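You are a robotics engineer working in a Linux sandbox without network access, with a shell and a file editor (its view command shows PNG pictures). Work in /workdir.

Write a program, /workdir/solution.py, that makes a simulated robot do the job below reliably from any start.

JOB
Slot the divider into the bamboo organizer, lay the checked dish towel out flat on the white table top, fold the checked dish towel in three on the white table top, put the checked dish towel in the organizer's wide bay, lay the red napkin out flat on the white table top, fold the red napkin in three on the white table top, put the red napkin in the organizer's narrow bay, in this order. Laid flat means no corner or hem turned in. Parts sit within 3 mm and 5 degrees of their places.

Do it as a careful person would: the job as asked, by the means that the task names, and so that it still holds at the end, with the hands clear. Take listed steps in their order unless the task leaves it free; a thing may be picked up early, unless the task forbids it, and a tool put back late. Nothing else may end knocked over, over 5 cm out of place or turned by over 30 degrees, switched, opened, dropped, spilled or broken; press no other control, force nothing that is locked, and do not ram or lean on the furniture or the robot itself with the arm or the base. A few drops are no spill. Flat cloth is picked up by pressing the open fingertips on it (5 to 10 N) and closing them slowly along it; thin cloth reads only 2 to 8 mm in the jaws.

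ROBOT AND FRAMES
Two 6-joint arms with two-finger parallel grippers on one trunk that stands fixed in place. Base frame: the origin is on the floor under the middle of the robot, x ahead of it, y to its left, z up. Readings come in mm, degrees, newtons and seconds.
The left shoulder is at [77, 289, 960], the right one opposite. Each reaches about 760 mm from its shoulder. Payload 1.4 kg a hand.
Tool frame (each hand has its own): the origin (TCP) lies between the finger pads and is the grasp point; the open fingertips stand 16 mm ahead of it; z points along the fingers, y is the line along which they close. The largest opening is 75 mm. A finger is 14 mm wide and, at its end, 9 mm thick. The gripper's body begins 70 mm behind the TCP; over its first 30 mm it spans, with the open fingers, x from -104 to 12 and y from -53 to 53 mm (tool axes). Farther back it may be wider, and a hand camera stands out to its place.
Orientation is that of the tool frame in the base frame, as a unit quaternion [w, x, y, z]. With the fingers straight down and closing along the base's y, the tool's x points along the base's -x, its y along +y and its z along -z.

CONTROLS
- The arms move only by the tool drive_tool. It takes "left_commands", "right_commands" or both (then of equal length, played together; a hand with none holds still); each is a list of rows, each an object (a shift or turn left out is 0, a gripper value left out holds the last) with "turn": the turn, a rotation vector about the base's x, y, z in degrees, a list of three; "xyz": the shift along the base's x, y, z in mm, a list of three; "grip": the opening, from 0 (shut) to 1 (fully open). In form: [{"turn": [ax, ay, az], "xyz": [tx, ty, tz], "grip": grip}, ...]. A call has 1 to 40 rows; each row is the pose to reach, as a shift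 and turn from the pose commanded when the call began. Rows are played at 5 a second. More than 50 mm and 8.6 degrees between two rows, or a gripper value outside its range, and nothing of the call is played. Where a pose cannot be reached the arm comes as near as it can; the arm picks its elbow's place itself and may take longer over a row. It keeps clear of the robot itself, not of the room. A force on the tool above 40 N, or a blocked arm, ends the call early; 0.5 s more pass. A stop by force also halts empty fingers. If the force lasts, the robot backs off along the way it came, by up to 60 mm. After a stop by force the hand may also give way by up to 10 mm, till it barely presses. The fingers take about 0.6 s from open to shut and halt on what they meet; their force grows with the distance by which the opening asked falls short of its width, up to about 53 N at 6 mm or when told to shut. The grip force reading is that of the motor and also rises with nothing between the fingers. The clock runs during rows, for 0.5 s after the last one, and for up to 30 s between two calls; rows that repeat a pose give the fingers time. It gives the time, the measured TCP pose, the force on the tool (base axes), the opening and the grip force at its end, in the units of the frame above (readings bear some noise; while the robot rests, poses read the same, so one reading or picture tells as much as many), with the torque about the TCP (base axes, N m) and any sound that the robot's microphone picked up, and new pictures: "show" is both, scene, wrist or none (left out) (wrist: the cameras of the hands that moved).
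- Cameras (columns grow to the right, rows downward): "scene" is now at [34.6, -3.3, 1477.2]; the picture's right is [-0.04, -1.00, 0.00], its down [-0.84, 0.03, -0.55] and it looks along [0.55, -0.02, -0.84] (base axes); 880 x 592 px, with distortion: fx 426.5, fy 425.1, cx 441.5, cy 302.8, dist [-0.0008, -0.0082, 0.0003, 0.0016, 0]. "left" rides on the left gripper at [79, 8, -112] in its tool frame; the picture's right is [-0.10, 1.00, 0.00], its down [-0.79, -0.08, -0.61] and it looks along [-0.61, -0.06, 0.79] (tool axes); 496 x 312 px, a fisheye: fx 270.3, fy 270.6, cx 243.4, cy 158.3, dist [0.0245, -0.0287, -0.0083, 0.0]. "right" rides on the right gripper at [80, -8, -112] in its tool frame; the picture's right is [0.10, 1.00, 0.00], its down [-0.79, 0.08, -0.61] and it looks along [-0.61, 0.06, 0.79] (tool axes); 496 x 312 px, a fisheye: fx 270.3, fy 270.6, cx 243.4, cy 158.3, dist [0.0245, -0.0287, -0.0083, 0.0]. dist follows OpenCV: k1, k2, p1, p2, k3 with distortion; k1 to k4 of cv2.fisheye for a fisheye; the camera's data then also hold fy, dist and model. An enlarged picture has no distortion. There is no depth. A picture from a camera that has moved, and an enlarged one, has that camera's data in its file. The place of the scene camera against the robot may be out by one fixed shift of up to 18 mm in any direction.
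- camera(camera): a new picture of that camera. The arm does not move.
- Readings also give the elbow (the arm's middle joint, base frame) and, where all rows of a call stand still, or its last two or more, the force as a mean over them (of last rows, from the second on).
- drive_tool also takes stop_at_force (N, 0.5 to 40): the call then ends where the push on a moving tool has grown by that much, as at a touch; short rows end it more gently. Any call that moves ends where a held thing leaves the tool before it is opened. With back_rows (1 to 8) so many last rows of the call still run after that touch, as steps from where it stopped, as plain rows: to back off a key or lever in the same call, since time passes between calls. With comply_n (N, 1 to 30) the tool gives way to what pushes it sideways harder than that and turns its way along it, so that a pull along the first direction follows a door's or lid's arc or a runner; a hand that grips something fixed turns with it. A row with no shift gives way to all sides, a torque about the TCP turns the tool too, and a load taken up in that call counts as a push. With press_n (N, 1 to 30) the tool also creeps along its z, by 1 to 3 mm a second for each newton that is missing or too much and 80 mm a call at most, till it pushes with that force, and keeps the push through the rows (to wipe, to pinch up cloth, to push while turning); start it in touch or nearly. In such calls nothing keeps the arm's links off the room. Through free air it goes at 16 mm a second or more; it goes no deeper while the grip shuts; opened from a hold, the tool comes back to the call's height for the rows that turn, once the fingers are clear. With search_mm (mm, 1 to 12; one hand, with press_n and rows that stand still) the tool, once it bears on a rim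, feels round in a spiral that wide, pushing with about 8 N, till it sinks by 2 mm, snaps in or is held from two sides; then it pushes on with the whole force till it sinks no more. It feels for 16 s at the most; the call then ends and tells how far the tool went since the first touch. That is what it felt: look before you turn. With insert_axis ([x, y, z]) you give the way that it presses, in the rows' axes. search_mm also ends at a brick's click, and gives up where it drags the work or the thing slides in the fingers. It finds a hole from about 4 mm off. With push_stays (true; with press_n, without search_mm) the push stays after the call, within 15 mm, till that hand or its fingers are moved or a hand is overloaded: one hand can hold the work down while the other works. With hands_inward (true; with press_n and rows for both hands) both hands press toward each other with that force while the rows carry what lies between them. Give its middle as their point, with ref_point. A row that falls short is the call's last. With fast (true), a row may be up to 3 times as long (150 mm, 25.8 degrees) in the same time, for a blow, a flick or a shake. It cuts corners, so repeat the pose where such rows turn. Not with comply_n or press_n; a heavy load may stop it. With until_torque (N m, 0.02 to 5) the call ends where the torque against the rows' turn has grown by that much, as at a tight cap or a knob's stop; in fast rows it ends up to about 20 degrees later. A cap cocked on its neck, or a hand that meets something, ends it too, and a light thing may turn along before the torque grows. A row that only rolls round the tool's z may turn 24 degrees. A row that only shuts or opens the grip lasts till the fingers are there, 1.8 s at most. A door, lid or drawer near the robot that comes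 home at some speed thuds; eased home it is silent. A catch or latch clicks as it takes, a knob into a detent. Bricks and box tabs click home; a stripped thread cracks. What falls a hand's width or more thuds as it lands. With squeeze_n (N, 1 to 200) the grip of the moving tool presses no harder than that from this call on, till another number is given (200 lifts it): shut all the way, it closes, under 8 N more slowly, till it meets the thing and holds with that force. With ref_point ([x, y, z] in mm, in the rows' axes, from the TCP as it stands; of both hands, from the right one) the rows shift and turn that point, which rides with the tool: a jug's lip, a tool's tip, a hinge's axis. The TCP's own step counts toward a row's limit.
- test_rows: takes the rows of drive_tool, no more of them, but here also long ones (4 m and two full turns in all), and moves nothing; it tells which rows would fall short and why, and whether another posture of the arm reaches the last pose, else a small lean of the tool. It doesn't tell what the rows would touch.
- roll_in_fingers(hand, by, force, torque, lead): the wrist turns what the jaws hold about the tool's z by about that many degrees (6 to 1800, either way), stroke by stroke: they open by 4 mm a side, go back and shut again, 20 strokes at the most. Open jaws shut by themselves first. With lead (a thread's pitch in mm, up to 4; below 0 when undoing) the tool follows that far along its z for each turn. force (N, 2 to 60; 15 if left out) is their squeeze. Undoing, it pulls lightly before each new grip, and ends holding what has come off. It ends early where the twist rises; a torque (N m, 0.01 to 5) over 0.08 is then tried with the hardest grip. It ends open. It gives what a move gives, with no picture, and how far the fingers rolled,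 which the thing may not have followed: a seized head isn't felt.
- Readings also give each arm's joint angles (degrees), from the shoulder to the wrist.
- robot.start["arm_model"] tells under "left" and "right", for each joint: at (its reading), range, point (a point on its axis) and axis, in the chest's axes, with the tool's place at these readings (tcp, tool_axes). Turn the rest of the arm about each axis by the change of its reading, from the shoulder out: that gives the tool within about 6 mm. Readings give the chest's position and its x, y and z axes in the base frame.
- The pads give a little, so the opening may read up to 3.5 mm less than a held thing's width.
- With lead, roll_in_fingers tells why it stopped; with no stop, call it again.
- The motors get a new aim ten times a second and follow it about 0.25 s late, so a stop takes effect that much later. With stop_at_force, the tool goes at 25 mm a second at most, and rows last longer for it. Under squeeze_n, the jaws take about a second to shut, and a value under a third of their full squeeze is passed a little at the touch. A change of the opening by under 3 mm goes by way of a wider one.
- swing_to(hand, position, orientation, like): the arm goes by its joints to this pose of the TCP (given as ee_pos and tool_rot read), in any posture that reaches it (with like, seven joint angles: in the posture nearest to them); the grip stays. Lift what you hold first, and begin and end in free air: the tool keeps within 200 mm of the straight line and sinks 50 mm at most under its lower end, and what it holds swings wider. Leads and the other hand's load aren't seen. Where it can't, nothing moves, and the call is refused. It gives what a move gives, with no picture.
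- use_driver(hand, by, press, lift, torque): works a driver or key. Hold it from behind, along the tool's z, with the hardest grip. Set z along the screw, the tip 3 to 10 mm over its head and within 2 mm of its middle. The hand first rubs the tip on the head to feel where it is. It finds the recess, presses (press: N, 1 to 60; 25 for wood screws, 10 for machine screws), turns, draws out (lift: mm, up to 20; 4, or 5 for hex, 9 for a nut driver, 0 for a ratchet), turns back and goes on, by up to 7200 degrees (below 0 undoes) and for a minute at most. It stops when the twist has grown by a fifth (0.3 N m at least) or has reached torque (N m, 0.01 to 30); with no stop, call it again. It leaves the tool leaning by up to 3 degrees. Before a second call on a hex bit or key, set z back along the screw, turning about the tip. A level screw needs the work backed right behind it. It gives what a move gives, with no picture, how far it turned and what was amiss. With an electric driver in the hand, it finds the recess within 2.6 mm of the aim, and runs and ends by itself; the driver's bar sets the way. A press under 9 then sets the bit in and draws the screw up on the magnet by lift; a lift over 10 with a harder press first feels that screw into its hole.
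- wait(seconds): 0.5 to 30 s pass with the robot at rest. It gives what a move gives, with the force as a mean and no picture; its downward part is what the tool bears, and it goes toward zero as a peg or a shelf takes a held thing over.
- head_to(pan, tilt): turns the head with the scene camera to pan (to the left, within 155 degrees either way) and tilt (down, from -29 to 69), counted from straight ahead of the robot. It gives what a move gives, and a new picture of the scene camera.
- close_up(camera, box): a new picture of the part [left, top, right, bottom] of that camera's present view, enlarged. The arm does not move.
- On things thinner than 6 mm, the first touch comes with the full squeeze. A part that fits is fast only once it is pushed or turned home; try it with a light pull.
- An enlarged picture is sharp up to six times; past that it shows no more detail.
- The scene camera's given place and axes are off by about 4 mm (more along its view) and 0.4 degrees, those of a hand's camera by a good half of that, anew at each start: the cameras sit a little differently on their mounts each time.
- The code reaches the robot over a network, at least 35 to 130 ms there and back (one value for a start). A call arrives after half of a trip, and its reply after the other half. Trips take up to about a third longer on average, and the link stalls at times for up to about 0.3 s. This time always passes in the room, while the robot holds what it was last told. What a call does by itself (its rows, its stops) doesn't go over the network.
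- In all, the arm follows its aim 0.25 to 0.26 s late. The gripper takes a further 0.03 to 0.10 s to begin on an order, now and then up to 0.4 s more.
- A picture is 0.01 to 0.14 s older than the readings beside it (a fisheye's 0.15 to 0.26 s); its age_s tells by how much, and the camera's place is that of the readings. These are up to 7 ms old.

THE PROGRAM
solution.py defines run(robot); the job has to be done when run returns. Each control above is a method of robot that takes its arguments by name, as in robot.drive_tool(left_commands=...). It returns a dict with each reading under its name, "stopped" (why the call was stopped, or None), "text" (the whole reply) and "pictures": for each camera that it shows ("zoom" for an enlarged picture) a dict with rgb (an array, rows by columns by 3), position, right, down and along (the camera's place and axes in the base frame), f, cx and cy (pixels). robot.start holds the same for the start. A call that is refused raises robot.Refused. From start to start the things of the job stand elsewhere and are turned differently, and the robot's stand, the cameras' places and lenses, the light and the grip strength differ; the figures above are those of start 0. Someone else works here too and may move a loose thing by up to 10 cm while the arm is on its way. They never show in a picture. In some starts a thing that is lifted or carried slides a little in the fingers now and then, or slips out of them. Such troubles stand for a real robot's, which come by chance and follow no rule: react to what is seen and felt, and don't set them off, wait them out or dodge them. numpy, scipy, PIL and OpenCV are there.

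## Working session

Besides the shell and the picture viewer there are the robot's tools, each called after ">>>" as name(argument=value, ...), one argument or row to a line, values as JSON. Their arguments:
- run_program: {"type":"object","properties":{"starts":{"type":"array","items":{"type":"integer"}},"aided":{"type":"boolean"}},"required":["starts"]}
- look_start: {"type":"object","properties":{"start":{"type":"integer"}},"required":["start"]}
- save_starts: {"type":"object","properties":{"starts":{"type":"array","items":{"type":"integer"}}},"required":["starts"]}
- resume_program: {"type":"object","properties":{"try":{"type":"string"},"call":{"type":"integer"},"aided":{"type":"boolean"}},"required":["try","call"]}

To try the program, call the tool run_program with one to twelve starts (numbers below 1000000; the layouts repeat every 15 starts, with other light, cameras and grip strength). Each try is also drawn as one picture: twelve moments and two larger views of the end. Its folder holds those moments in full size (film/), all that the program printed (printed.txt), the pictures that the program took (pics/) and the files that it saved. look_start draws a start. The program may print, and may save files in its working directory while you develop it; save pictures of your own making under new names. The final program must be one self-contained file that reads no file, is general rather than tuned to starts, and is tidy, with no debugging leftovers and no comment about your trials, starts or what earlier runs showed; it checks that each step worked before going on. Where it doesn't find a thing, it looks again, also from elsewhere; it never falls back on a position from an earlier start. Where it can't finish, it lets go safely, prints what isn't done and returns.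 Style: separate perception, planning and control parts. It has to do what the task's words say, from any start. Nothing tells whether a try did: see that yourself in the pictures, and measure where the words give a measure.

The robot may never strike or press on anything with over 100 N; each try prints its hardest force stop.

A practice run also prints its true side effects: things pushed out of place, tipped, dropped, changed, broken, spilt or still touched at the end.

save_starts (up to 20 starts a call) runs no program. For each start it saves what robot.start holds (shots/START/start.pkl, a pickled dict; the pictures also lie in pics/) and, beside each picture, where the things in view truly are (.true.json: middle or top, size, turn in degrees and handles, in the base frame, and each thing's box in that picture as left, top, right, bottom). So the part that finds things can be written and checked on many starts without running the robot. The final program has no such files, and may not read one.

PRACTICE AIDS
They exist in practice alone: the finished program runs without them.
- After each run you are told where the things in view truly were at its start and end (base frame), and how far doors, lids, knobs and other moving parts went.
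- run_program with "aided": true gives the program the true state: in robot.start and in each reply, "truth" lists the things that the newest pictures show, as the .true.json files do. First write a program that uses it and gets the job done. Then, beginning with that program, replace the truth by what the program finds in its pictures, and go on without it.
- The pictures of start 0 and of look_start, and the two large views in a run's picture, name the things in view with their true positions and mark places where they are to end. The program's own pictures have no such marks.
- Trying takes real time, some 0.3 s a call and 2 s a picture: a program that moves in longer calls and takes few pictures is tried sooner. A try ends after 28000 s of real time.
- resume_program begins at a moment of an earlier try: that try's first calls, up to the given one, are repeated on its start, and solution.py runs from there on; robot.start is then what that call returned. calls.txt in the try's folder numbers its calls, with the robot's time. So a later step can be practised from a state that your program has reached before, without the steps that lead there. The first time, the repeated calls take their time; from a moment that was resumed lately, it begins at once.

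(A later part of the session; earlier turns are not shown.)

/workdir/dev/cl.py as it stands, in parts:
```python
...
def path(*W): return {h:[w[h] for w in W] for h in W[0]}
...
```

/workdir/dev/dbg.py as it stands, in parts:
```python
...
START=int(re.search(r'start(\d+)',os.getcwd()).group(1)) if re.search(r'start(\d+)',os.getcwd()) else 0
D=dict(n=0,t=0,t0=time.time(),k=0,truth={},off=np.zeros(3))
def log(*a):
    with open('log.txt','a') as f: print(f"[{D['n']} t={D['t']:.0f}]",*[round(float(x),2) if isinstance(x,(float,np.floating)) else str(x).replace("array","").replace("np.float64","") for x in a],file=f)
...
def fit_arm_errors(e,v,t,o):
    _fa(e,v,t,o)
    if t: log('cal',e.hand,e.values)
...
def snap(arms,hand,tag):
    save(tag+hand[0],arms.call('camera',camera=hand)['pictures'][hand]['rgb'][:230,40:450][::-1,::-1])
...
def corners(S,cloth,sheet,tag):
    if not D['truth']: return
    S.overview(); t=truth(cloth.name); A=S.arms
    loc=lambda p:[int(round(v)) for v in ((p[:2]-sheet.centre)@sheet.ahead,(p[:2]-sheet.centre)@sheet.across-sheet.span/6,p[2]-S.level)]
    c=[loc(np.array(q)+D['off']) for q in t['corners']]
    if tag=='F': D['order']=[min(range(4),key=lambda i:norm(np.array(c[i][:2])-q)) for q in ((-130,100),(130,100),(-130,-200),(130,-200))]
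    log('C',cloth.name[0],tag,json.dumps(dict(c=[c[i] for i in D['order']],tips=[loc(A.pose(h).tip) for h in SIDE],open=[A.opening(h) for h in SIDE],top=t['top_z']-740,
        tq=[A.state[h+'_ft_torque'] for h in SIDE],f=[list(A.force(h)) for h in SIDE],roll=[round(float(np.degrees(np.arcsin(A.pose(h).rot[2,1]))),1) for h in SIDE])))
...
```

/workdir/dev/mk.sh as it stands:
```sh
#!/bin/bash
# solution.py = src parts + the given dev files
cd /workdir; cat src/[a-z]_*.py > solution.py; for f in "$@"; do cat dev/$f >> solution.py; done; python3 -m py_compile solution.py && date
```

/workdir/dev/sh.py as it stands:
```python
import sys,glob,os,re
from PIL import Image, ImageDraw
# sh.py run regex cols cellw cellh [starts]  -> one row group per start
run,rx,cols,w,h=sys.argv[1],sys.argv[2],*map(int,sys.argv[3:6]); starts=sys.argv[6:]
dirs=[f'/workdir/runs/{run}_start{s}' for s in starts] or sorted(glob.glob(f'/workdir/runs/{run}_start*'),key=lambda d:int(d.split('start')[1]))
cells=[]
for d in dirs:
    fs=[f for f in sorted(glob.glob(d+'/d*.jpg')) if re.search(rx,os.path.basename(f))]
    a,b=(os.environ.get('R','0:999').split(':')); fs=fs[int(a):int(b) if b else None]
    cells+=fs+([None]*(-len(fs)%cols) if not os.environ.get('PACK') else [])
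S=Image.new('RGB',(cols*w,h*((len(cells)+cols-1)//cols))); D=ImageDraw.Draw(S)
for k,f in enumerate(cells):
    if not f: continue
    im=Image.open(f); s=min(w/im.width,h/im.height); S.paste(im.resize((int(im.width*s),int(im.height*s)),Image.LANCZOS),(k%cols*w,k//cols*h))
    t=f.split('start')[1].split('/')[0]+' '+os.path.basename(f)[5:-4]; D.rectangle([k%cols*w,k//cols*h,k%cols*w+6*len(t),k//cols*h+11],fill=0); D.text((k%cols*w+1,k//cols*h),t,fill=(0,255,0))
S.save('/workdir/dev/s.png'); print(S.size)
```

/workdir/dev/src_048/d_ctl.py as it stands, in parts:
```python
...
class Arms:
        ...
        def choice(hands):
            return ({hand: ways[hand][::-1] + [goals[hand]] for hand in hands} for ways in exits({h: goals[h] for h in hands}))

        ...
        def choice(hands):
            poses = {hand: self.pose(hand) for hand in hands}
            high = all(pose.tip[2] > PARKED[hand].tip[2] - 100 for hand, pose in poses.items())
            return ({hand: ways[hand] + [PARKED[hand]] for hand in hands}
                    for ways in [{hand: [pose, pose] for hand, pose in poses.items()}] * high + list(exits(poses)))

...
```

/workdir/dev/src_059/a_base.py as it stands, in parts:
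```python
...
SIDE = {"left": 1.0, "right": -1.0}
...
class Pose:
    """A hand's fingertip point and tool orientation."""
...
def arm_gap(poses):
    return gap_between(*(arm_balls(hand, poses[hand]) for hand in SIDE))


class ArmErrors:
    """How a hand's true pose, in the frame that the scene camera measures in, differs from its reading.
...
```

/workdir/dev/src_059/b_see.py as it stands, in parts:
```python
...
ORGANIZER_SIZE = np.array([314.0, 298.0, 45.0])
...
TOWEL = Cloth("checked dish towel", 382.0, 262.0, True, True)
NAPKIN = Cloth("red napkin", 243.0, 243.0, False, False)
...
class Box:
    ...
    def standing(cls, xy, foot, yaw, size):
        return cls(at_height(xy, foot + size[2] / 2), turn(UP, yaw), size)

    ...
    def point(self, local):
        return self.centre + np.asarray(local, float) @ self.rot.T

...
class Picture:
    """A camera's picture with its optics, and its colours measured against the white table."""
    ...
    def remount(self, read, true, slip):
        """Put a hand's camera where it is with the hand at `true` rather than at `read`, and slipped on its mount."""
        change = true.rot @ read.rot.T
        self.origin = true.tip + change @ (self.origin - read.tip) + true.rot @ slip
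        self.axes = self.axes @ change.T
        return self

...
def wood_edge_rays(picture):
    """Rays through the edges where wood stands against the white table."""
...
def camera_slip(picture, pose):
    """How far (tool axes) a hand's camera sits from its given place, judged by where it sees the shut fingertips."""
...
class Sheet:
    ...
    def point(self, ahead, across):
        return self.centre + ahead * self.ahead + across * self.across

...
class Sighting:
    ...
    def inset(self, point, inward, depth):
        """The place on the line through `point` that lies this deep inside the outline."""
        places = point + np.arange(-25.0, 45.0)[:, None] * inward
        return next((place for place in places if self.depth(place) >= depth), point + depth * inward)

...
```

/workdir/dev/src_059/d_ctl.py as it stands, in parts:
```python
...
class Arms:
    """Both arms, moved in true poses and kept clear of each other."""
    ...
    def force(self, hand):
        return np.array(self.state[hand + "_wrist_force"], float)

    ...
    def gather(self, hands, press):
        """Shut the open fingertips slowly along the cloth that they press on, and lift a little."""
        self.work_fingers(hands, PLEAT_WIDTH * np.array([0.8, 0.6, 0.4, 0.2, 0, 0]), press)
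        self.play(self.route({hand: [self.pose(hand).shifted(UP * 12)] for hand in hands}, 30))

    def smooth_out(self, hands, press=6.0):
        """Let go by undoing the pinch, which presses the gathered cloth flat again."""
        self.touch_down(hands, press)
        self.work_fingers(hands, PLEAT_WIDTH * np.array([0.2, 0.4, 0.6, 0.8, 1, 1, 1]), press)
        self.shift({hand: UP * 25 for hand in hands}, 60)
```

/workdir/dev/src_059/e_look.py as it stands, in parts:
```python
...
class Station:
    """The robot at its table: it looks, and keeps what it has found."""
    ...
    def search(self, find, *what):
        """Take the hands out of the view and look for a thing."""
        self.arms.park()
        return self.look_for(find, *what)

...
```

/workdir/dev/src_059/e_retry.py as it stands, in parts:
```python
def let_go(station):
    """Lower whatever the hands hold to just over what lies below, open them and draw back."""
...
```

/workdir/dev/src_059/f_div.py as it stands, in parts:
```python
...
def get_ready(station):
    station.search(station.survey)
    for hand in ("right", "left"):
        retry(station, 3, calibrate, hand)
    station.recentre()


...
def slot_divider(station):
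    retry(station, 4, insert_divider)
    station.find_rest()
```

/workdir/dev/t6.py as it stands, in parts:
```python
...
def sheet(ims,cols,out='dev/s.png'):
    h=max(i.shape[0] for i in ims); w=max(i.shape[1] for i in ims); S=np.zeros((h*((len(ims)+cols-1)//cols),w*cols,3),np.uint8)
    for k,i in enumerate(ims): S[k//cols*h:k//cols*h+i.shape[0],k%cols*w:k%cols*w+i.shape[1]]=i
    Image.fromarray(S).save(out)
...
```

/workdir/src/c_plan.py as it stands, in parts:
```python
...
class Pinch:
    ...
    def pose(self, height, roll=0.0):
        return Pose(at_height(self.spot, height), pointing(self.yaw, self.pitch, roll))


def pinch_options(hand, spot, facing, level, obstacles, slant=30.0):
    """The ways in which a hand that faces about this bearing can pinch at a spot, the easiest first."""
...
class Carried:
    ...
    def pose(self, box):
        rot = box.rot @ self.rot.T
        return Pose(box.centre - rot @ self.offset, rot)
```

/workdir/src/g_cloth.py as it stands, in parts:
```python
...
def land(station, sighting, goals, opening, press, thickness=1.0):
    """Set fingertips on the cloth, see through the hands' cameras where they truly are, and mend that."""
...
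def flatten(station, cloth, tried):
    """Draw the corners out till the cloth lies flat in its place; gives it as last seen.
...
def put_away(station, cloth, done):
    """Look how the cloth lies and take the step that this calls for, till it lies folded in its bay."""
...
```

```bash
cd /workdir; cat > dev/t70.py <<'E'
exec(open('dev/mock.py').read())
def load(f):
    d=json.load(open(f[:-4]+'.json')); d['rgb']=np.array(Image.open(f).convert('RGB')); return d
st=pickle.load(open('start0/start.pkl','rb')) if os.path.exists('start0/start.pkl') else pickle.load(open(sorted(glob.glob('shots/*/start.pkl'))[0],'rb'))
def mount(hand):
    w,x,y,z=st[hand+'_tool_rot']; rot=Rotation.from_quat([x,y,z,w]).as_matrix(); p=st['pictures'][hand]
    return (np.array(p['position'])-st[hand+'_ee_pos'])@rot, np.array([p['right'],p['down'],p['along']])@rot
def view(f,hand):
    d=load(f); o,ax=mount(hand); A=np.array([d['right'],d['down'],d['along']]); rot=Rotation.from_matrix(A.T@ax).as_matrix(); tcp=np.array(d['position'])-rot@o
    return Pose(tcp+16*rot[:,2],rot),Picture(d)
if __name__=='__main__' and len(sys.argv)>1:
  for run in sys.argv[1:]:
    d=f'runs/{run}'; L=open(d+'/log.txt').read(); off=np.array([float(v) for v in re.search(r'survey \[(.*?)\]',L)[1].split()])
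    org=Box.standing(np.array([485,-322])+off[:2],740+off[2],0.1,ORGANIZER_SIZE)
    V=[view(f,'right') for f in sorted(glob.glob(d+'/pics/*right.png'))[1:5]]; e=ArmErrors('right'); sl=[camera_slip(p,q) for q,p in V]; e.camera=np.median(sl,axis=0)
    print(run,'slip',sl,[len(wood_edge_rays(p)) for q,p in V])
    for q,p in V: p.remount(q,q,e.camera)
    try: fit_arm_errors(e,V,[],org); print(e.values)
    except Setback as x: print(x)
E
python3 dev/t70.py 062_start4020 062_start4035 062_start4026
```

```text
062_start4020 slip [array([-1.2,  1.1, -0.8]), array([-1.2,  1.1, -0.8]), array([-1.3,  1.1, -0.9]), array([-1.2,  1.1, -0.8])] [228, 264, 234, 261]
[ -0.1   0.   -0.   -1.6  -0.5   0.6 -12.7   9.6   8.4  -0.1   0.1  -0. ]
062_start4035 slip [array([-1.1,  4. , -1. ]), array([-1.1,  4. , -1. ]), array([-1.1,  4.1, -1. ]), array([-1.1,  4. , -1. ])] [236, 264, 221, 267]
[-0.   0.1 -0.  -1.5 -0.4  0.7  1.3  8.3 13.1 -0.1  0.2 -0. ]
062_start4026 slip [array([-1. ,  1.6, -0.7]), array([-1. ,  1.6, -0.7]), array([-1. ,  1.6, -0.7]), array([-1.2,  1.5, -0.8])] [251, 256, 289, 273]
[-0.1  0.  -0.   2.9  1.   2.  19.3 -9.   0.9 -0.5  0.1 -0. ]
```

```bash
cd /workdir; cat >> dev/dbg.py <<'E'
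_td=Arms.touch_down
def touch_down(self,hands,press):
    z={h:self.pose(h).tip[2] for h in hands}; n=D['n']; _td(self,hands,press)
    if D['n']<70: log('touch',{h:(round(z[h]-D['off'][2]-740,1),round(self.pose(h).tip[2]-D['off'][2]-740,1),self.force(h)) for h in hands},D['n']-n)
Arms.touch_down=touch_down
E
cat > dev/y17.py <<'E'
def trial(S,cloth,rng):
    global PLEAT_WIDTH
    A=S.arms; s=flatten(S,cloth,Counter()); sheet=s.sheet
    PLEAT_WIDTH=float(rng.choice([40,48,56])); off=round(rng.uniform(-16,8) if cloth is TOWEL else rng.uniform(-11,11)); ins=[int(rng.choice([16,24])),int(rng.choice([10,18]))]
    spots=[s.inset(sheet.point(end*sheet.depth/2,sheet.span/6+off),-end*sheet.ahead,i) for end,i in zip((-1,1),ins)]
    O=[[p for p in pinch_options(h,q,sheet.yaw,S.level,S.obstacles,0) if p.pitch>10] for h,q in zip(('right','left'),spots)]
    pairs=[dict(left=l,right=r) for r,l in product(*O) if arm_gap(dict(left=l.pose(S.level+10),right=r.pose(S.level+10)))>26]
    if not pairs: return log('no pair')
    P=pairs[rng.integers(len(pairs))]
    log('T',json.dumps(dict(k=cloth.name[0],w=PLEAT_WIDTH,off=off,ins=ins,pitch=[P['right'].pitch,P['left'].pitch],x=P['right'].spot[0]-D['off'][0])))
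    corners(S,cloth,sheet,'F')
    land(S,s,{h:p.pose(S.level+0.5) for h,p in P.items()},PLEAT_WIDTH,7); A.gather(P,7)
    corners(S,cloth,sheet,'P'); [snap(A,h,'P') for h in SIDE]
    A.smooth_out(P)
@guarded
def run(robot):
    global PLEAT_WIDTH
    S=Station(robot); rng=np.random.default_rng(START); get_ready(S); slot_divider(S); cloth=(TOWEL,NAPKIN)[START//15%2]
    if cloth is NAPKIN: put_away(S,TOWEL,Counter())
    while D['n']<520:
        try: trial(S,cloth,rng)
        except Setback: let_go(S)
E
dev/mk.sh dbg.py y17.py
```

```text
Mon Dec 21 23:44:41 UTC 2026
```

>>> run_program(
  starts=[4020,4057,4061,4063,4064,4052,4072,4076,4078,4079,4067,4066],
  aided=true,
)

```text
start 4020: the program ran to its end; ended at 81 s after 57 calls; force stops 0; side effects: none; picture: runs/063_start4020/film.png
truly, at the start (base frame, mm): bamboo divider middle [633.0, 25.0, 772.0], turned -69.0 degrees; checked dish towel middle [470.0, 50.0, 759.0]; white table top top [635.0, -22.0, 740.0], turned 90.0 degrees; organizer's wide bay top [485.0, -260.0, 744.0], turned 0.0 degrees; red napkin middle [466.0, 354.0, 762.0]; organizer's narrow bay top [485.0, -406.0, 744.0], turned 0.0 degrees; bamboo organizer middle [485.0, -322.0, 762.0], turned 0.0 degrees; slotted rest middle [633.0, 25.0, 751.0], turned -69.0 degrees
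truly, at the end (base frame, mm): bamboo divider middle [633.0, 25.0, 772.0], turned -69.0 degrees; checked dish towel middle [470.0, 50.0, 759.0]; organizer's wide bay top [485.0, -260.0, 744.0], turned 0.0 degrees; red napkin middle [466.0, 354.0, 762.0]; organizer's narrow bay top [485.0, -406.0, 744.0], turned 0.0 degrees; bamboo organizer middle [485.0, -322.0, 762.0], turned 0.0 degrees; slotted rest middle [633.0, 25.0, 751.0], turned -69.0 degrees
EXC

start 4057: the program ran to its end; ended at 888 s after 555 calls; force stops 0; side effects: none; picture: runs/063_start4057/film.png
truly, at the start (base frame, mm): bamboo divider middle [704.0, -12.0, 772.0], turned -117.0 degrees; checked dish towel middle [470.0, 49.0, 759.0]; white table top top [635.0, -22.0, 740.0], turned 90.0 degrees; organizer's wide bay top [485.0, -261.0, 744.0], turned 0.0 degrees; red napkin middle [466.0, 353.0, 762.0]; organizer's narrow bay top [485.0, -407.0, 744.0], turned 0.0 degrees; bamboo organizer middle [485.0, -322.0, 762.0], turned 0.0 degrees
truly, at the end (base frame, mm): bamboo divider middle [484.0, -345.0, 771.0], turned -180.0 degrees; checked dish towel middle [459.0, 62.0, 741.0]; white table top top [635.0, -22.0, 740.0], turned 90.0 degrees; organizer's wide bay top [484.0, -261.0, 744.0], turned 0.0 degrees; red napkin middle [466.0, 354.0, 762.0]; organizer's narrow bay top [484.0, -407.0, 744.0], turned 0.0 degrees; slotted rest middle [687.0, -4.0, 751.0], turned -117.0 degrees; bamboo organizer middle [484.0, -322.0, 762.0], turned 0.0 degrees

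start 4061: the program ran to its end; ended at 929 s after 552 calls; force stops 1, the hardest at 40 N; side effects: none; picture: runs/063_start4061/film.png
truly, at the start (base frame, mm): bamboo divider middle [722.0, -64.0, 772.0], turned -88.0 degrees; checked dish towel middle [470.0, 50.0, 759.0]; white table top top [635.0, -22.0, 740.0], turned 90.0 degrees; organizer's wide bay top [485.0, -260.0, 744.0], turned 0.0 degrees; red napkin middle [466.0, 354.0, 762.0]; organizer's narrow bay top [485.0, -406.0, 744.0], turned 0.0 degrees; bamboo organizer middle [485.0, -322.0, 762.0], turned 0.0 degrees
truly, at the end (base frame, mm): bamboo divider middle [484.0, -345.0, 771.0], turned -180.0 degrees; checked dish towel middle [457.0, 76.0, 742.0]; white table top top [635.0, -22.0, 740.0], turned 90.0 degrees; organizer's wide bay top [485.0, -260.0, 744.0], turned 0.0 degrees; red napkin middle [466.0, 354.0, 762.0]; organizer's narrow bay top [485.0, -406.0, 744.0], turned 0.0 degrees; slotted rest middle [699.0, -63.0, 751.0], turned -88.0 degrees

start 4063: the program ran to its end; ended at 905 s after 546 calls; force stops 0; side effects: none; picture: runs/063_start4063/film.png
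truly, at the start (base frame, mm): bamboo divider middle [693.0, 1.0, 772.0], turned -64.0 degrees; checked dish towel middle [470.0, 49.0, 759.0]; white table top top [635.0, -22.0, 740.0], turned 90.0 degrees; organizer's wide bay top [485.0, -261.0, 744.0], turned 0.0 degrees; red napkin middle [466.0, 353.0, 762.0]; organizer's narrow bay top [485.0, -407.0, 744.0], turned 0.0 degrees; bamboo organizer middle [485.0, -322.0, 762.0], turned 0.0 degrees
truly, at the end (base frame, mm): bamboo divider middle [483.0, -345.0, 771.0], turned 180.0 degrees; checked dish towel middle [463.0, 65.0, 741.0]; white table top top [635.0, -22.0, 740.0], turned 90.0 degrees; organizer's wide bay top [484.0, -261.0, 744.0], turned 0.0 degrees; red napkin middle [466.0, 354.0, 762.0]; organizer's narrow bay top [484.0, -407.0, 744.0], turned 0.0 degrees; slotted rest middle [672.0, -6.0, 751.0], turned -64.0 degrees; bamboo organizer middle [484.0, -322.0, 762.0], turned 0.0 degrees

start 4064: the program ran to its end; ended at 777 s after 523 calls; force stops 0; side effects: check towel on the floor; picture: runs/063_start4064/film.png
truly, at the start (base frame, mm): bamboo divider middle [673.0, -45.0, 772.0], turned -90.0 degrees; checked dish towel middle [470.0, 50.0, 759.0]; white table top top [635.0, -22.0, 740.0], turned 90.0 degrees; organizer's wide bay top [485.0, -260.0, 744.0], turned 0.0 degrees; red napkin middle [466.0, 354.0, 762.0]; organizer's narrow bay top [485.0, -406.0, 744.0], turned 0.0 degrees; bamboo organizer middle [485.0, -322.0, 762.0], turned 0.0 degrees; slotted rest middle [673.0, -45.0, 751.0], turned -90.0 degrees
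truly, at the end (base frame, mm): bamboo divider middle [484.0, -345.0, 771.0], turned -180.0 degrees; checked dish towel middle [244.0, 276.0, 12.0]; white table top top [635.0, -22.0, 740.0], turned 90.0 degrees; organizer's wide bay top [484.0, -260.0, 744.0], turned 0.0 degrees; red napkin middle [487.0, 368.0, 760.0]; organizer's narrow bay top [484.0, -406.0, 744.0], turned 0.0 degrees; bamboo organizer middle [484.0, -322.0, 762.0], turned 0.0 degrees

start 4052: the program ran to its end; ended at 894 s after 551 calls; force stops 0; side effects: none; picture: runs/063_start4052/film.png
truly, at the start (base frame, mm): bamboo divider middle [674.0, 7.0, 772.0], turned -107.0 degrees; checked dish towel middle [470.0, 50.0, 759.0]; white table top top [635.0, -22.0, 740.0], turned 90.0 degrees; organizer's wide bay top [485.0, -260.0, 744.0], turned 0.0 degrees; red napkin middle [466.0, 354.0, 762.0]; organizer's narrow bay top [485.0, -406.0, 744.0], turned 0.0 degrees; bamboo organizer middle [485.0, -322.0, 762.0], turned 0.0 degrees
truly, at the end (base frame, mm): bamboo divider middle [484.0, -345.0, 771.0], turned 180.0 degrees; checked dish towel middle [461.0, 78.0, 742.0]; white table top top [635.0, -22.0, 740.0], turned 90.0 degrees; organizer's wide bay top [485.0, -260.0, 744.0], turned 0.0 degrees; red napkin middle [466.0, 354.0, 762.0]; organizer's narrow bay top [485.0, -406.0, 744.0], turned 0.0 degrees; slotted rest middle [663.0, 8.0, 751.0], turned -108.0 degrees

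start 4072: the program ran to its end; ended at 753 s after 521 calls; force stops 0; side effects: none; picture: runs/063_start4072/film.png
truly, at the start (base frame, mm): bamboo divider middle [704.0, -12.0, 772.0], turned -117.0 degrees; checked dish towel middle [470.0, 49.0, 759.0]; white table top top [635.0, -22.0, 740.0], turned 90.0 degrees; organizer's wide bay top [485.0, -261.0, 744.0], turned 0.0 degrees; red napkin middle [466.0, 353.0, 762.0]; organizer's narrow bay top [485.0, -407.0, 744.0], turned 0.0 degrees; bamboo organizer middle [485.0, -322.0, 762.0], turned 0.0 degrees
truly, at the end (base frame, mm): bamboo divider middle [484.0, -344.0, 771.0], turned 180.0 degrees; checked dish towel middle [487.0, -258.0, 747.0]; white table top top [635.0, -22.0, 740.0], turned 90.0 degrees; organizer's wide bay top [485.0, -261.0, 744.0], turned 0.0 degrees; red napkin middle [461.0, 90.0, 741.0]; organizer's narrow bay top [485.0, -407.0, 744.0], turned 0.0 degrees; slotted rest middle [683.0, -3.0, 751.0], turned -116.0 degrees

start 4076: the program ran to its end; ended at 843 s after 531 calls; force stops 0; side effects: none; picture: runs/063_start4076/film.png
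truly, at the start (base frame, mm): bamboo divider middle [722.0, -64.0, 772.0], turned -88.0 degrees; checked dish towel middle [470.0, 50.0, 759.0]; white table top top [635.0, -22.0, 740.0], turned 90.0 degrees; organizer's wide bay top [485.0, -260.0, 744.0], turned 0.0 degrees; red napkin middle [466.0, 354.0, 762.0]; organizer's narrow bay top [485.0, -406.0, 744.0], turned 0.0 degrees; bamboo organizer middle [485.0, -322.0, 762.0], turned 0.0 degrees
truly, at the end (base frame, mm): bamboo divider middle [484.0, -345.0, 771.0], turned -180.0 degrees; checked dish towel middle [471.0, -260.0, 748.0]; white table top top [635.0, -22.0, 740.0], turned 90.0 degrees; organizer's wide bay top [484.0, -260.0, 744.0], turned 0.0 degrees; red napkin middle [464.0, 102.0, 742.0]; organizer's narrow bay top [484.0, -406.0, 744.0], turned 0.0 degrees; slotted rest middle [700.0, -65.0, 751.0], turned -90.0 degrees

start 4078: the program ran to its end; ended at 887 s after 554 calls; force stops 1, the hardest at 40 N; side effects: none; picture: runs/063_start4078/film.png
truly, at the start (base frame, mm): bamboo divider middle [693.0, 2.0, 772.0], turned -64.0 degrees; checked dish towel middle [470.0, 50.0, 759.0]; white table top top [635.0, -22.0, 740.0], turned 90.0 degrees; organizer's wide bay top [485.0, -260.0, 744.0], turned 0.0 degrees; red napkin middle [466.0, 354.0, 762.0]; organizer's narrow bay top [485.0, -406.0, 744.0], turned 0.0 degrees; bamboo organizer middle [485.0, -322.0, 762.0], turned 0.0 degrees
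truly, at the end (base frame, mm): bamboo divider middle [483.0, -345.0, 771.0], turned 180.0 degrees; checked dish towel middle [487.0, -255.0, 747.0]; white table top top [635.0, -22.0, 740.0], turned 90.0 degrees; organizer's wide bay top [484.0, -260.0, 744.0], turned 0.0 degrees; red napkin middle [456.0, 96.0, 741.0]; organizer's narrow bay top [484.0, -406.0, 744.0], turned 0.0 degrees; slotted rest middle [674.0, -6.0, 751.0], turned -63.0 degrees

start 4079: the program ran to its end; ended at 881 s after 578 calls; force stops 0; side effects: none; picture: runs/063_start4079/film.png
truly, at the start (base frame, mm): bamboo divider middle [673.0, -45.0, 772.0], turned -90.0 degrees; checked dish towel middle [470.0, 50.0, 759.0]; white table top top [635.0, -22.0, 740.0], turned 90.0 degrees; organizer's wide bay top [485.0, -260.0, 744.0], turned 0.0 degrees; red napkin middle [466.0, 354.0, 762.0]; organizer's narrow bay top [485.0, -406.0, 744.0], turned 0.0 degrees; bamboo organizer middle [485.0, -322.0, 762.0], turned 0.0 degrees; slotted rest middle [673.0, -45.0, 751.0], turned -90.0 degrees
truly, at the end (base frame, mm): bamboo divider middle [484.0, -345.0, 771.0], turned -180.0 degrees; checked dish towel middle [489.0, -252.0, 747.0]; white table top top [635.0, -22.0, 740.0], turned 90.0 degrees; organizer's wide bay top [485.0, -260.0, 744.0], turned 0.0 degrees; red napkin middle [452.0, 102.0, 741.0]; organizer's narrow bay top [485.0, -406.0, 744.0], turned 0.0 degrees; slotted rest middle [658.0, -43.0, 751.0], turned -90.0 degrees

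start 4067: the program ran to its end; ended at 111 s after 98 calls; force stops 0; side effects: none; picture: runs/063_start4067/film.png
truly, at the start (base frame, mm): bamboo divider middle [674.0, 7.0, 772.0], turned -107.0 degrees; checked dish towel middle [470.0, 50.0, 759.0]; white table top top [635.0, -22.0, 740.0], turned 90.0 degrees; organizer's wide bay top [485.0, -260.0, 744.0], turned 0.0 degrees; red napkin middle [466.0, 354.0, 762.0]; organizer's narrow bay top [485.0, -406.0, 744.0], turned 0.0 degrees; bamboo organizer middle [485.0, -322.0, 762.0], turned 0.0 degrees; slotted rest middle [674.0, 7.0, 751.0], turned -107.0 degrees
truly, at the end (base frame, mm): bamboo divider middle [718.0, -14.0, 744.0], turned -108.0 degrees; checked dish towel middle [470.0, 50.0, 759.0]; white table top top [635.0, -22.0, 740.0], turned 90.0 degrees; organizer's wide bay top [485.0, -260.0, 744.0], turned 0.0 degrees; red napkin middle [466.0, 354.0, 762.0]; organizer's narrow bay top [485.0, -406.0, 744.0], turned 0.0 degrees; bamboo organizer middle [485.0, -322.0, 762.0], turned 0.0 degrees
EXC

start 4066: the program ran to its end; ended at 852 s after 534 calls; force stops 0; side effects: none; picture: runs/063_start4066/film.png
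truly, at the start (base frame, mm): bamboo divider middle [677.0, 41.0, 772.0], turned -92.0 degrees; checked dish towel middle [470.0, 49.0, 759.0]; white table top top [635.0, -22.0, 740.0], turned 90.0 degrees; organizer's wide bay top [485.0, -261.0, 744.0], turned 0.0 degrees; red napkin middle [466.0, 353.0, 762.0]; organizer's narrow bay top [485.0, -407.0, 744.0], turned 0.0 degrees; bamboo organizer middle [485.0, -322.0, 762.0], turned 0.0 degrees; slotted rest middle [677.0, 41.0, 751.0], turned -92.0 degrees
truly, at the end (base frame, mm): bamboo divider middle [484.0, -345.0, 771.0], turned 180.0 degrees; checked dish towel middle [483.0, -256.0, 747.0]; white table top top [635.0, -22.0, 740.0], turned 90.0 degrees; organizer's wide bay top [485.0, -261.0, 744.0], turned 0.0 degrees; red napkin middle [459.0, 96.0, 741.0]; organizer's narrow bay top [485.0, -407.0, 744.0], turned 0.0 degrees; slotted rest middle [658.0, 41.0, 751.0], turned -91.0 degrees
```

```bash
cd /workdir; grep -E 'touch|cal |SETB' runs/063_start4020/log.txt | cut -c1-200; grep -h -E 'touch \{' runs/063_start40[5-7]*/log.txt | head -24| cut -c1-100; echo; sed -n '/divider fit/,$p' runs/063_start4067/log.txt | grep -v '^  ' | sed 's/  */ /g' | cut -c1-220 | head -30; echo; grep -h -B3 'force on' runs/063_start*/log.txt | sed 's/  */ /g' | cut -c1-200
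```

```text
[21 t=27] touch {'right': ((24.0), (9.7), ([-1.9, -0.6,  7.3]))} 2
[21 t=27] SETBACK the right hand's camera does not see enough of the organizer
[39 t=54] touch {'right': ((24.5), (9.8), ([-2.3, -1.5,  8.1]))} 2
[39 t=54] SETBACK the right hand's camera does not see enough of the organizer
[57 t=80] touch {'right': ((24.1), (10.1), ([-1.3,  0.1,  7.8]))} 2
[57 t=80] SETBACK the right hand's camera does not see enough of the organizer
[21 t=26] touch {'right': ((21.4), (7.3), ([-0.3, -0.8,  8.8]))} 2
[45 t=54] touch {'left': ((22.7), (-7.4), ([-1.1,  0.4,  9.6]))} 4
[68 t=90] touch {'right': ((47.1), (30.6), ([-2.1,  0.3,  8.8]))} 3
[21 t=26] touch {'right': ((22.7), (6.1), ([-0.8,  0.2,  9.8]))} 2
[45 t=55] touch {'left': ((27.4), (-2.8), ([0.4, 0.4, 7.5]))} 4
[67 t=91] touch {'right': ((47.8), (27.6), ([-1.4, -0.2,  5.6]))} 2
[21 t=26] touch {'right': ((18.3), (2.2), ([-1.6, -1.1,  8.6]))} 2
[45 t=54] touch {'left': ((23.3), (-4.1), ([-1.3,  0.6,  8.3]))} 4
[67 t=85] touch {'right': ((46.5), (33.0), ([ 1.6, -0.5,  8.7]))} 2
[21 t=25] touch {'right': ((22.7), (4.9), ([-0.8, -0.1,  9.9]))} 2
[44 t=52] touch {'left': ((23.4), (-2.4), ([-1.1,  0.4,  9.1]))} 3
[66 t=88] touch {'right': ((47.1), (31.2), ([-2.2, -0.9,  7.2]))} 2
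[21 t=26] touch {'right': ((21.7), (4.6), ([0.2, 0.9, 9.7]))} 2
[45 t=55] touch {'left': ((24.7), (-3.6), ([-0.9,  0.8,  8.5]))} 4
[67 t=92] touch {'right': ((47.5), (38.0), ([-3.3,  0.3,  6.8]))} 2
[21 t=26] touch {'right': ((22.2), (7.7), ([-0.9, -1.2,  8.1]))} 2
[44 t=54] touch {'left': ((23.4), (0.3), ([0.2, 0. , 9.1]))} 3
[66 t=91] touch {'right': ((48.9), (29.1), ([-3.4, -1. , 10. ]))} 2
[21 t=26] touch {'right': ((23.5), (7.1), ([ 1.2,  0.6, 10. ]))} 2
[45 t=54] touch {'left': ((26.0), (-0.5), ([-1.5,  0.4,  7.8]))} 4
[21 t=26] touch {'right': ((23.6), (11.0), ([-1.2,  0.2,  9.7]))} 2
[44 t=53] touch {'left': ((23.8), (0.8), ([-0.4, -0.3, 10.3]))} 3
[66 t=94] touch {'right': ((45.4), (29.2), ([-3.9, -0.2,  9.1]))} 2
[22 t=27] touch {'right': ((20.7), (0.6), ([-1.1, -1.3,  8.4]))} 3

[55 t=64] divider fit [ 0.1 0.1 -0. ] 376.53 meas [673.1 8.6 772. ] 72.78 0.01 true [674.0, 7.0, 772.0] -107.0 [746.0, 798.0]
[60 t=79] closed 7.7 [0.8 2.7 2.5]
[61 t=81] SETBACK the divider is not in the hand
[62 t=82] ! stopped in row 1 (right hand): the held thing left the tool; the commanded pose is now the measured one
[65 t=86] organizer [ 485. -322.] 0.3 1089.01
[65 t=86] divider fit [-7.1 -0.1 -0.9] 39.11 meas [ 478.1 -355.1 790.1] 0.65 7.48 true [718.0, -14.0, 744.0] -108.0 [740.0, 748.0]
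[65 t=86] divider fit [-2.8 0. 0. ] 47.73 meas [ 482.4 -355. 771. ] 0.49 0.01 true [718.0, -14.0, 744.0] -108.0 [740.0, 748.0]
[65 t=86] divider fit [-5.8 1.6 0.7] 64.54 meas [ 479.4 -353.4 791.7] 0.77 -7.45 true [718.0, -14.0, 744.0] -108.0 [740.0, 748.0]
[65 t=86] divider fit [-2.1 0.5 -0.3] 29.21 meas [ 482.9 -344.5 790.7] 0.45 7.47 true [718.0, -14.0, 744.0] -108.0 [740.0, 748.0]
[65 t=86] divider fit [-3. -0.1 0. ] 19.81 meas [ 482.1 -345.1 771. ] 0.22 0.02 true [718.0, -14.0, 744.0] -108.0 [740.0, 748.0]
[65 t=86] divider fit [-6. 0.1 0.8] 36.99 meas [ 479. -344.9 791.8] 0.27 -7.47 true [718.0, -14.0, 744.0] -108.0 [740.0, 748.0]
[65 t=86] divider fit [-7.4 -0.1 -1. ] 31.02 meas [ 477.7 -335.1 790. ] 0.3 7.48 true [718.0, -14.0, 744.0] -108.0 [740.0, 748.0]
[65 t=86] divider fit [-6. -0.5 0. ] 35.5 meas [ 479. -335.5 771. ] -0.11 0.01 true [718.0, -14.0, 744.0] -108.0 [740.0, 748.0]
[65 t=86] divider fit [-6. -0.4 0.8] 44.59 meas [ 479. -335.5 791.8] 0.29 -7.47 true [718.0, -14.0, 744.0] -108.0 [740.0, 748.0]
[65 t=86] divider fit [4.9 4. 0. ] 19.62 meas [ 489.9 -318.1 771. ] 40.2 0.01 true [718.0, -14.0, 744.0] -108.0 [740.0, 748.0]
[65 t=86] in organizer [-5.7 -8.3 20.7] 0.77 64.54
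[65 t=86] SETBACK the divider is not in view
[68 t=89] organizer [ 484.8 -323.4] 0.33 784.52
[68 t=89] divider fit [-1.2 -1.7 -0.1] 70.88 meas [ 483.8 -358.1 790.9] 0.48 7.48 true [718.0, -14.0, 744.0] -108.0 [740.0, 748.0]
[68 t=89] divider fit [-4.9 0.7 0. ] 56.34 meas [ 480.1 -355.7 771. ] 0.74 0.01 true [718.0, -14.0, 744.0] -108.0 [740.0, 748.0]
[68 t=89] divider fit [-5.8 1. 0.8] 124.05 meas [ 479.2 -355.4 791.8] 0.89 -7.46 true [718.0, -14.0, 744.0] -108.0 [740.0, 748.0]
[68 t=89] divider fit [-2.9 -0.4 -0.4] 30.89 meas [ 482. -346.8 790.6] 0.22 7.48 true [718.0, -14.0, 744.0] -108.0 [740.0, 748.0]
[68 t=89] divider fit [-5.3 0.1 0. ] 22.45 meas [ 479.6 -346.3 771. ] 0.23 0.01 true [718.0, -14.0, 744.0] -108.0 [740.0, 748.0]
[68 t=89] divider fit [-6.5 0.1 0.9] 30.89 meas [ 478.5 -346.3 791.9] 0.36 -7.46 true [718.0, -14.0, 744.0] -108.0 [740.0, 748.0]
[68 t=89] divider fit [-2.1 0. -0.3] 28.57 meas [ 482.8 -336.4 790.7] 0.15 7.48 true [718.0, -14.0, 744.0] -108.0 [740.0, 748.0]
[68 t=89] divider fit [-7.2 -0.5 0. ] 42.49 meas [ 477.7 -336.9 771. ] 0.07 0.01 true [718.0, -14.0, 744.0] -108.0 [740.0, 748.0]
[68 t=89] divider fit [-6.3 -0.3 0.8] 46.15 meas [ 478.6 -336.7 791.8] 0.08 -7.46 true [718.0, -14.0, 744.0] -108.0 [740.0, 748.0]
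[68 t=89] divider fit [-4.2 -4.3 0. ] 53.41 meas [ 480.6 -327.7 771. ] 40.43 -0.01 true [718.0, -14.0, 744.0] -108.0 [740.0, 748.0]
[68 t=89] in organizer [-5.8 -9. 20.8] 0.89 124.05
[68 t=89] SETBACK the divider is not in view

[129 t=168] C c F {"c": [[-132, 129, 3], [134, 127, 5], [-132, -256, 1], [135, -255, 1]], "tips": [[-204, 284, 260], [-194, -526, 266]], "open": [0.0, 0.1], "top": 5.0, "tq": [[0.02, 0.0, -0.03], [0.0
[134 t=177] match left [-4. 1.] 0.97 z 1.09 off [ 4.8 -1.5]
[135 t=177] match right [0. 0.] 0.97 z -2.14 off [ 0.2 -2.9]
[139 t=182] ! stopped in row 5 (right hand): the force on the tool passed its limit at 40 N (the readings are from after the stop); the commanded pose is now the measured one [-0.3 1.9 3.6] [345.6 111
[139 t=182] SETBACK stopped in row 5 (right hand): the force on the tool passed its limit at 40 N (the readings are from after the stop); the commanded pose is now the measured one
--
[489 t=772] C r F {"c": [[-121, 81, 1], [121, 80, 1], [-121, -163, 1], [122, -160, 1]], "tips": [[-205, 262, 270], [-196, -537, 278]], "open": [0.0, 0.0], "top": 5.0, "tq": [[0.04, 0.0, 0.0], [0.06, -
[494 t=782] match left [0. 0.] 0.93 z 0.01 off [1.2 0.1]
[495 t=782] match right [-6. 1.] 0.97 z -5.09 off [10.4 2.9]
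[499 t=788] ! stopped in row 4 (left hand): the force on the tool passed its limit at 40 N (the readings are from after the stop); the commanded pose is now the measured one [2.2 3.8 0.9] [355.8 143.1
[499 t=788] SETBACK stopped in row 4 (left hand): the force on the tool passed its limit at 40 N (the readings are from after the stop); the commanded pose is now the measured one
```

```bash
cd /workdir; grep -v ' C c\|match\|organizer \[' runs/063_start4064/log.txt | sed 's/  */ /g; s/| true.*//' | awk '/not in view/{exit} {print}' | tail -14 | cut -c1-200; R=-9: PACK=1 python3 dev/sh.py 063 lookc 5 320 240 4064
```

```text
[420 t=662] ! right hand out of reach, approached as far as the arm can: row 2 (row 2: the arm would meet the other arm; short by 8.0 mm and 1.0 degrees)
[421 t=663] ! right hand out of reach, approached as far as the arm can: row 1 (row 1: the arm would meet the other arm; short by 6.0 mm and 1.0 degrees)
[427 t=668] ! left hand out of reach, approached as far as the arm can: row 3 (row 3: the arm would meet the other arm; short by 5.0 mm and 0.0 degrees)
[428 t=669] ! left hand out of reach, approached as far as the arm can: row 1 (row 1: the arm would meet the other arm; short by 5.0 mm and 0.0 degrees)
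[429 t=670] ! left hand out of reach, approached as far as the arm can: row 1 (row 1: the arm would meet the other arm; short by 9.0 mm and 0.0 degrees)
[430 t=671] ! left hand out of reach, approached as far as the arm can: row 1 (row 1: the arm would meet the other arm; short by 8.0 mm and 0.0 degrees)
[433 t=675] ! left hand out of reach, approached as far as the arm can: row 2 (row 2: the arm would meet the other arm; short by 10.0 mm and 0.0 degrees)
[434 t=676] ! left hand out of reach, approached as far as the arm can: row 1 (row 1: the arm would meet the other arm; short by 9.0 mm and 0.0 degrees)
[435 t=677] ! left hand out of reach, approached as far as the arm can: row 4 (row 4: the arm would meet the other arm; short by 19.0 mm and 1.0 degrees)
[438 t=682] look che cover 1.04 c [452.9 59.4] [268.4 386.8] yaw -0.0 slack 4.26 fold 257.44 
[438 t=682] T {"k": "c", "w": 48.0, "off": 2, "ins": [16, 18], "pitch": [26.0, 20.0], "x": 334.6979823021146}
[459 t=713] look che cover 0.93 c [458.2 75.9] [267.4 349.5] yaw 0.32 slack 42.94 fold 220.19 
[459 t=713] edge hang True
[459 t=713] slide {'left': (([536. , 221.1]), ([537.6, 228.5])), 'right': (([537.3, -72.4]), ([ 537.3, -106.9]))}
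(1600, 480)
```

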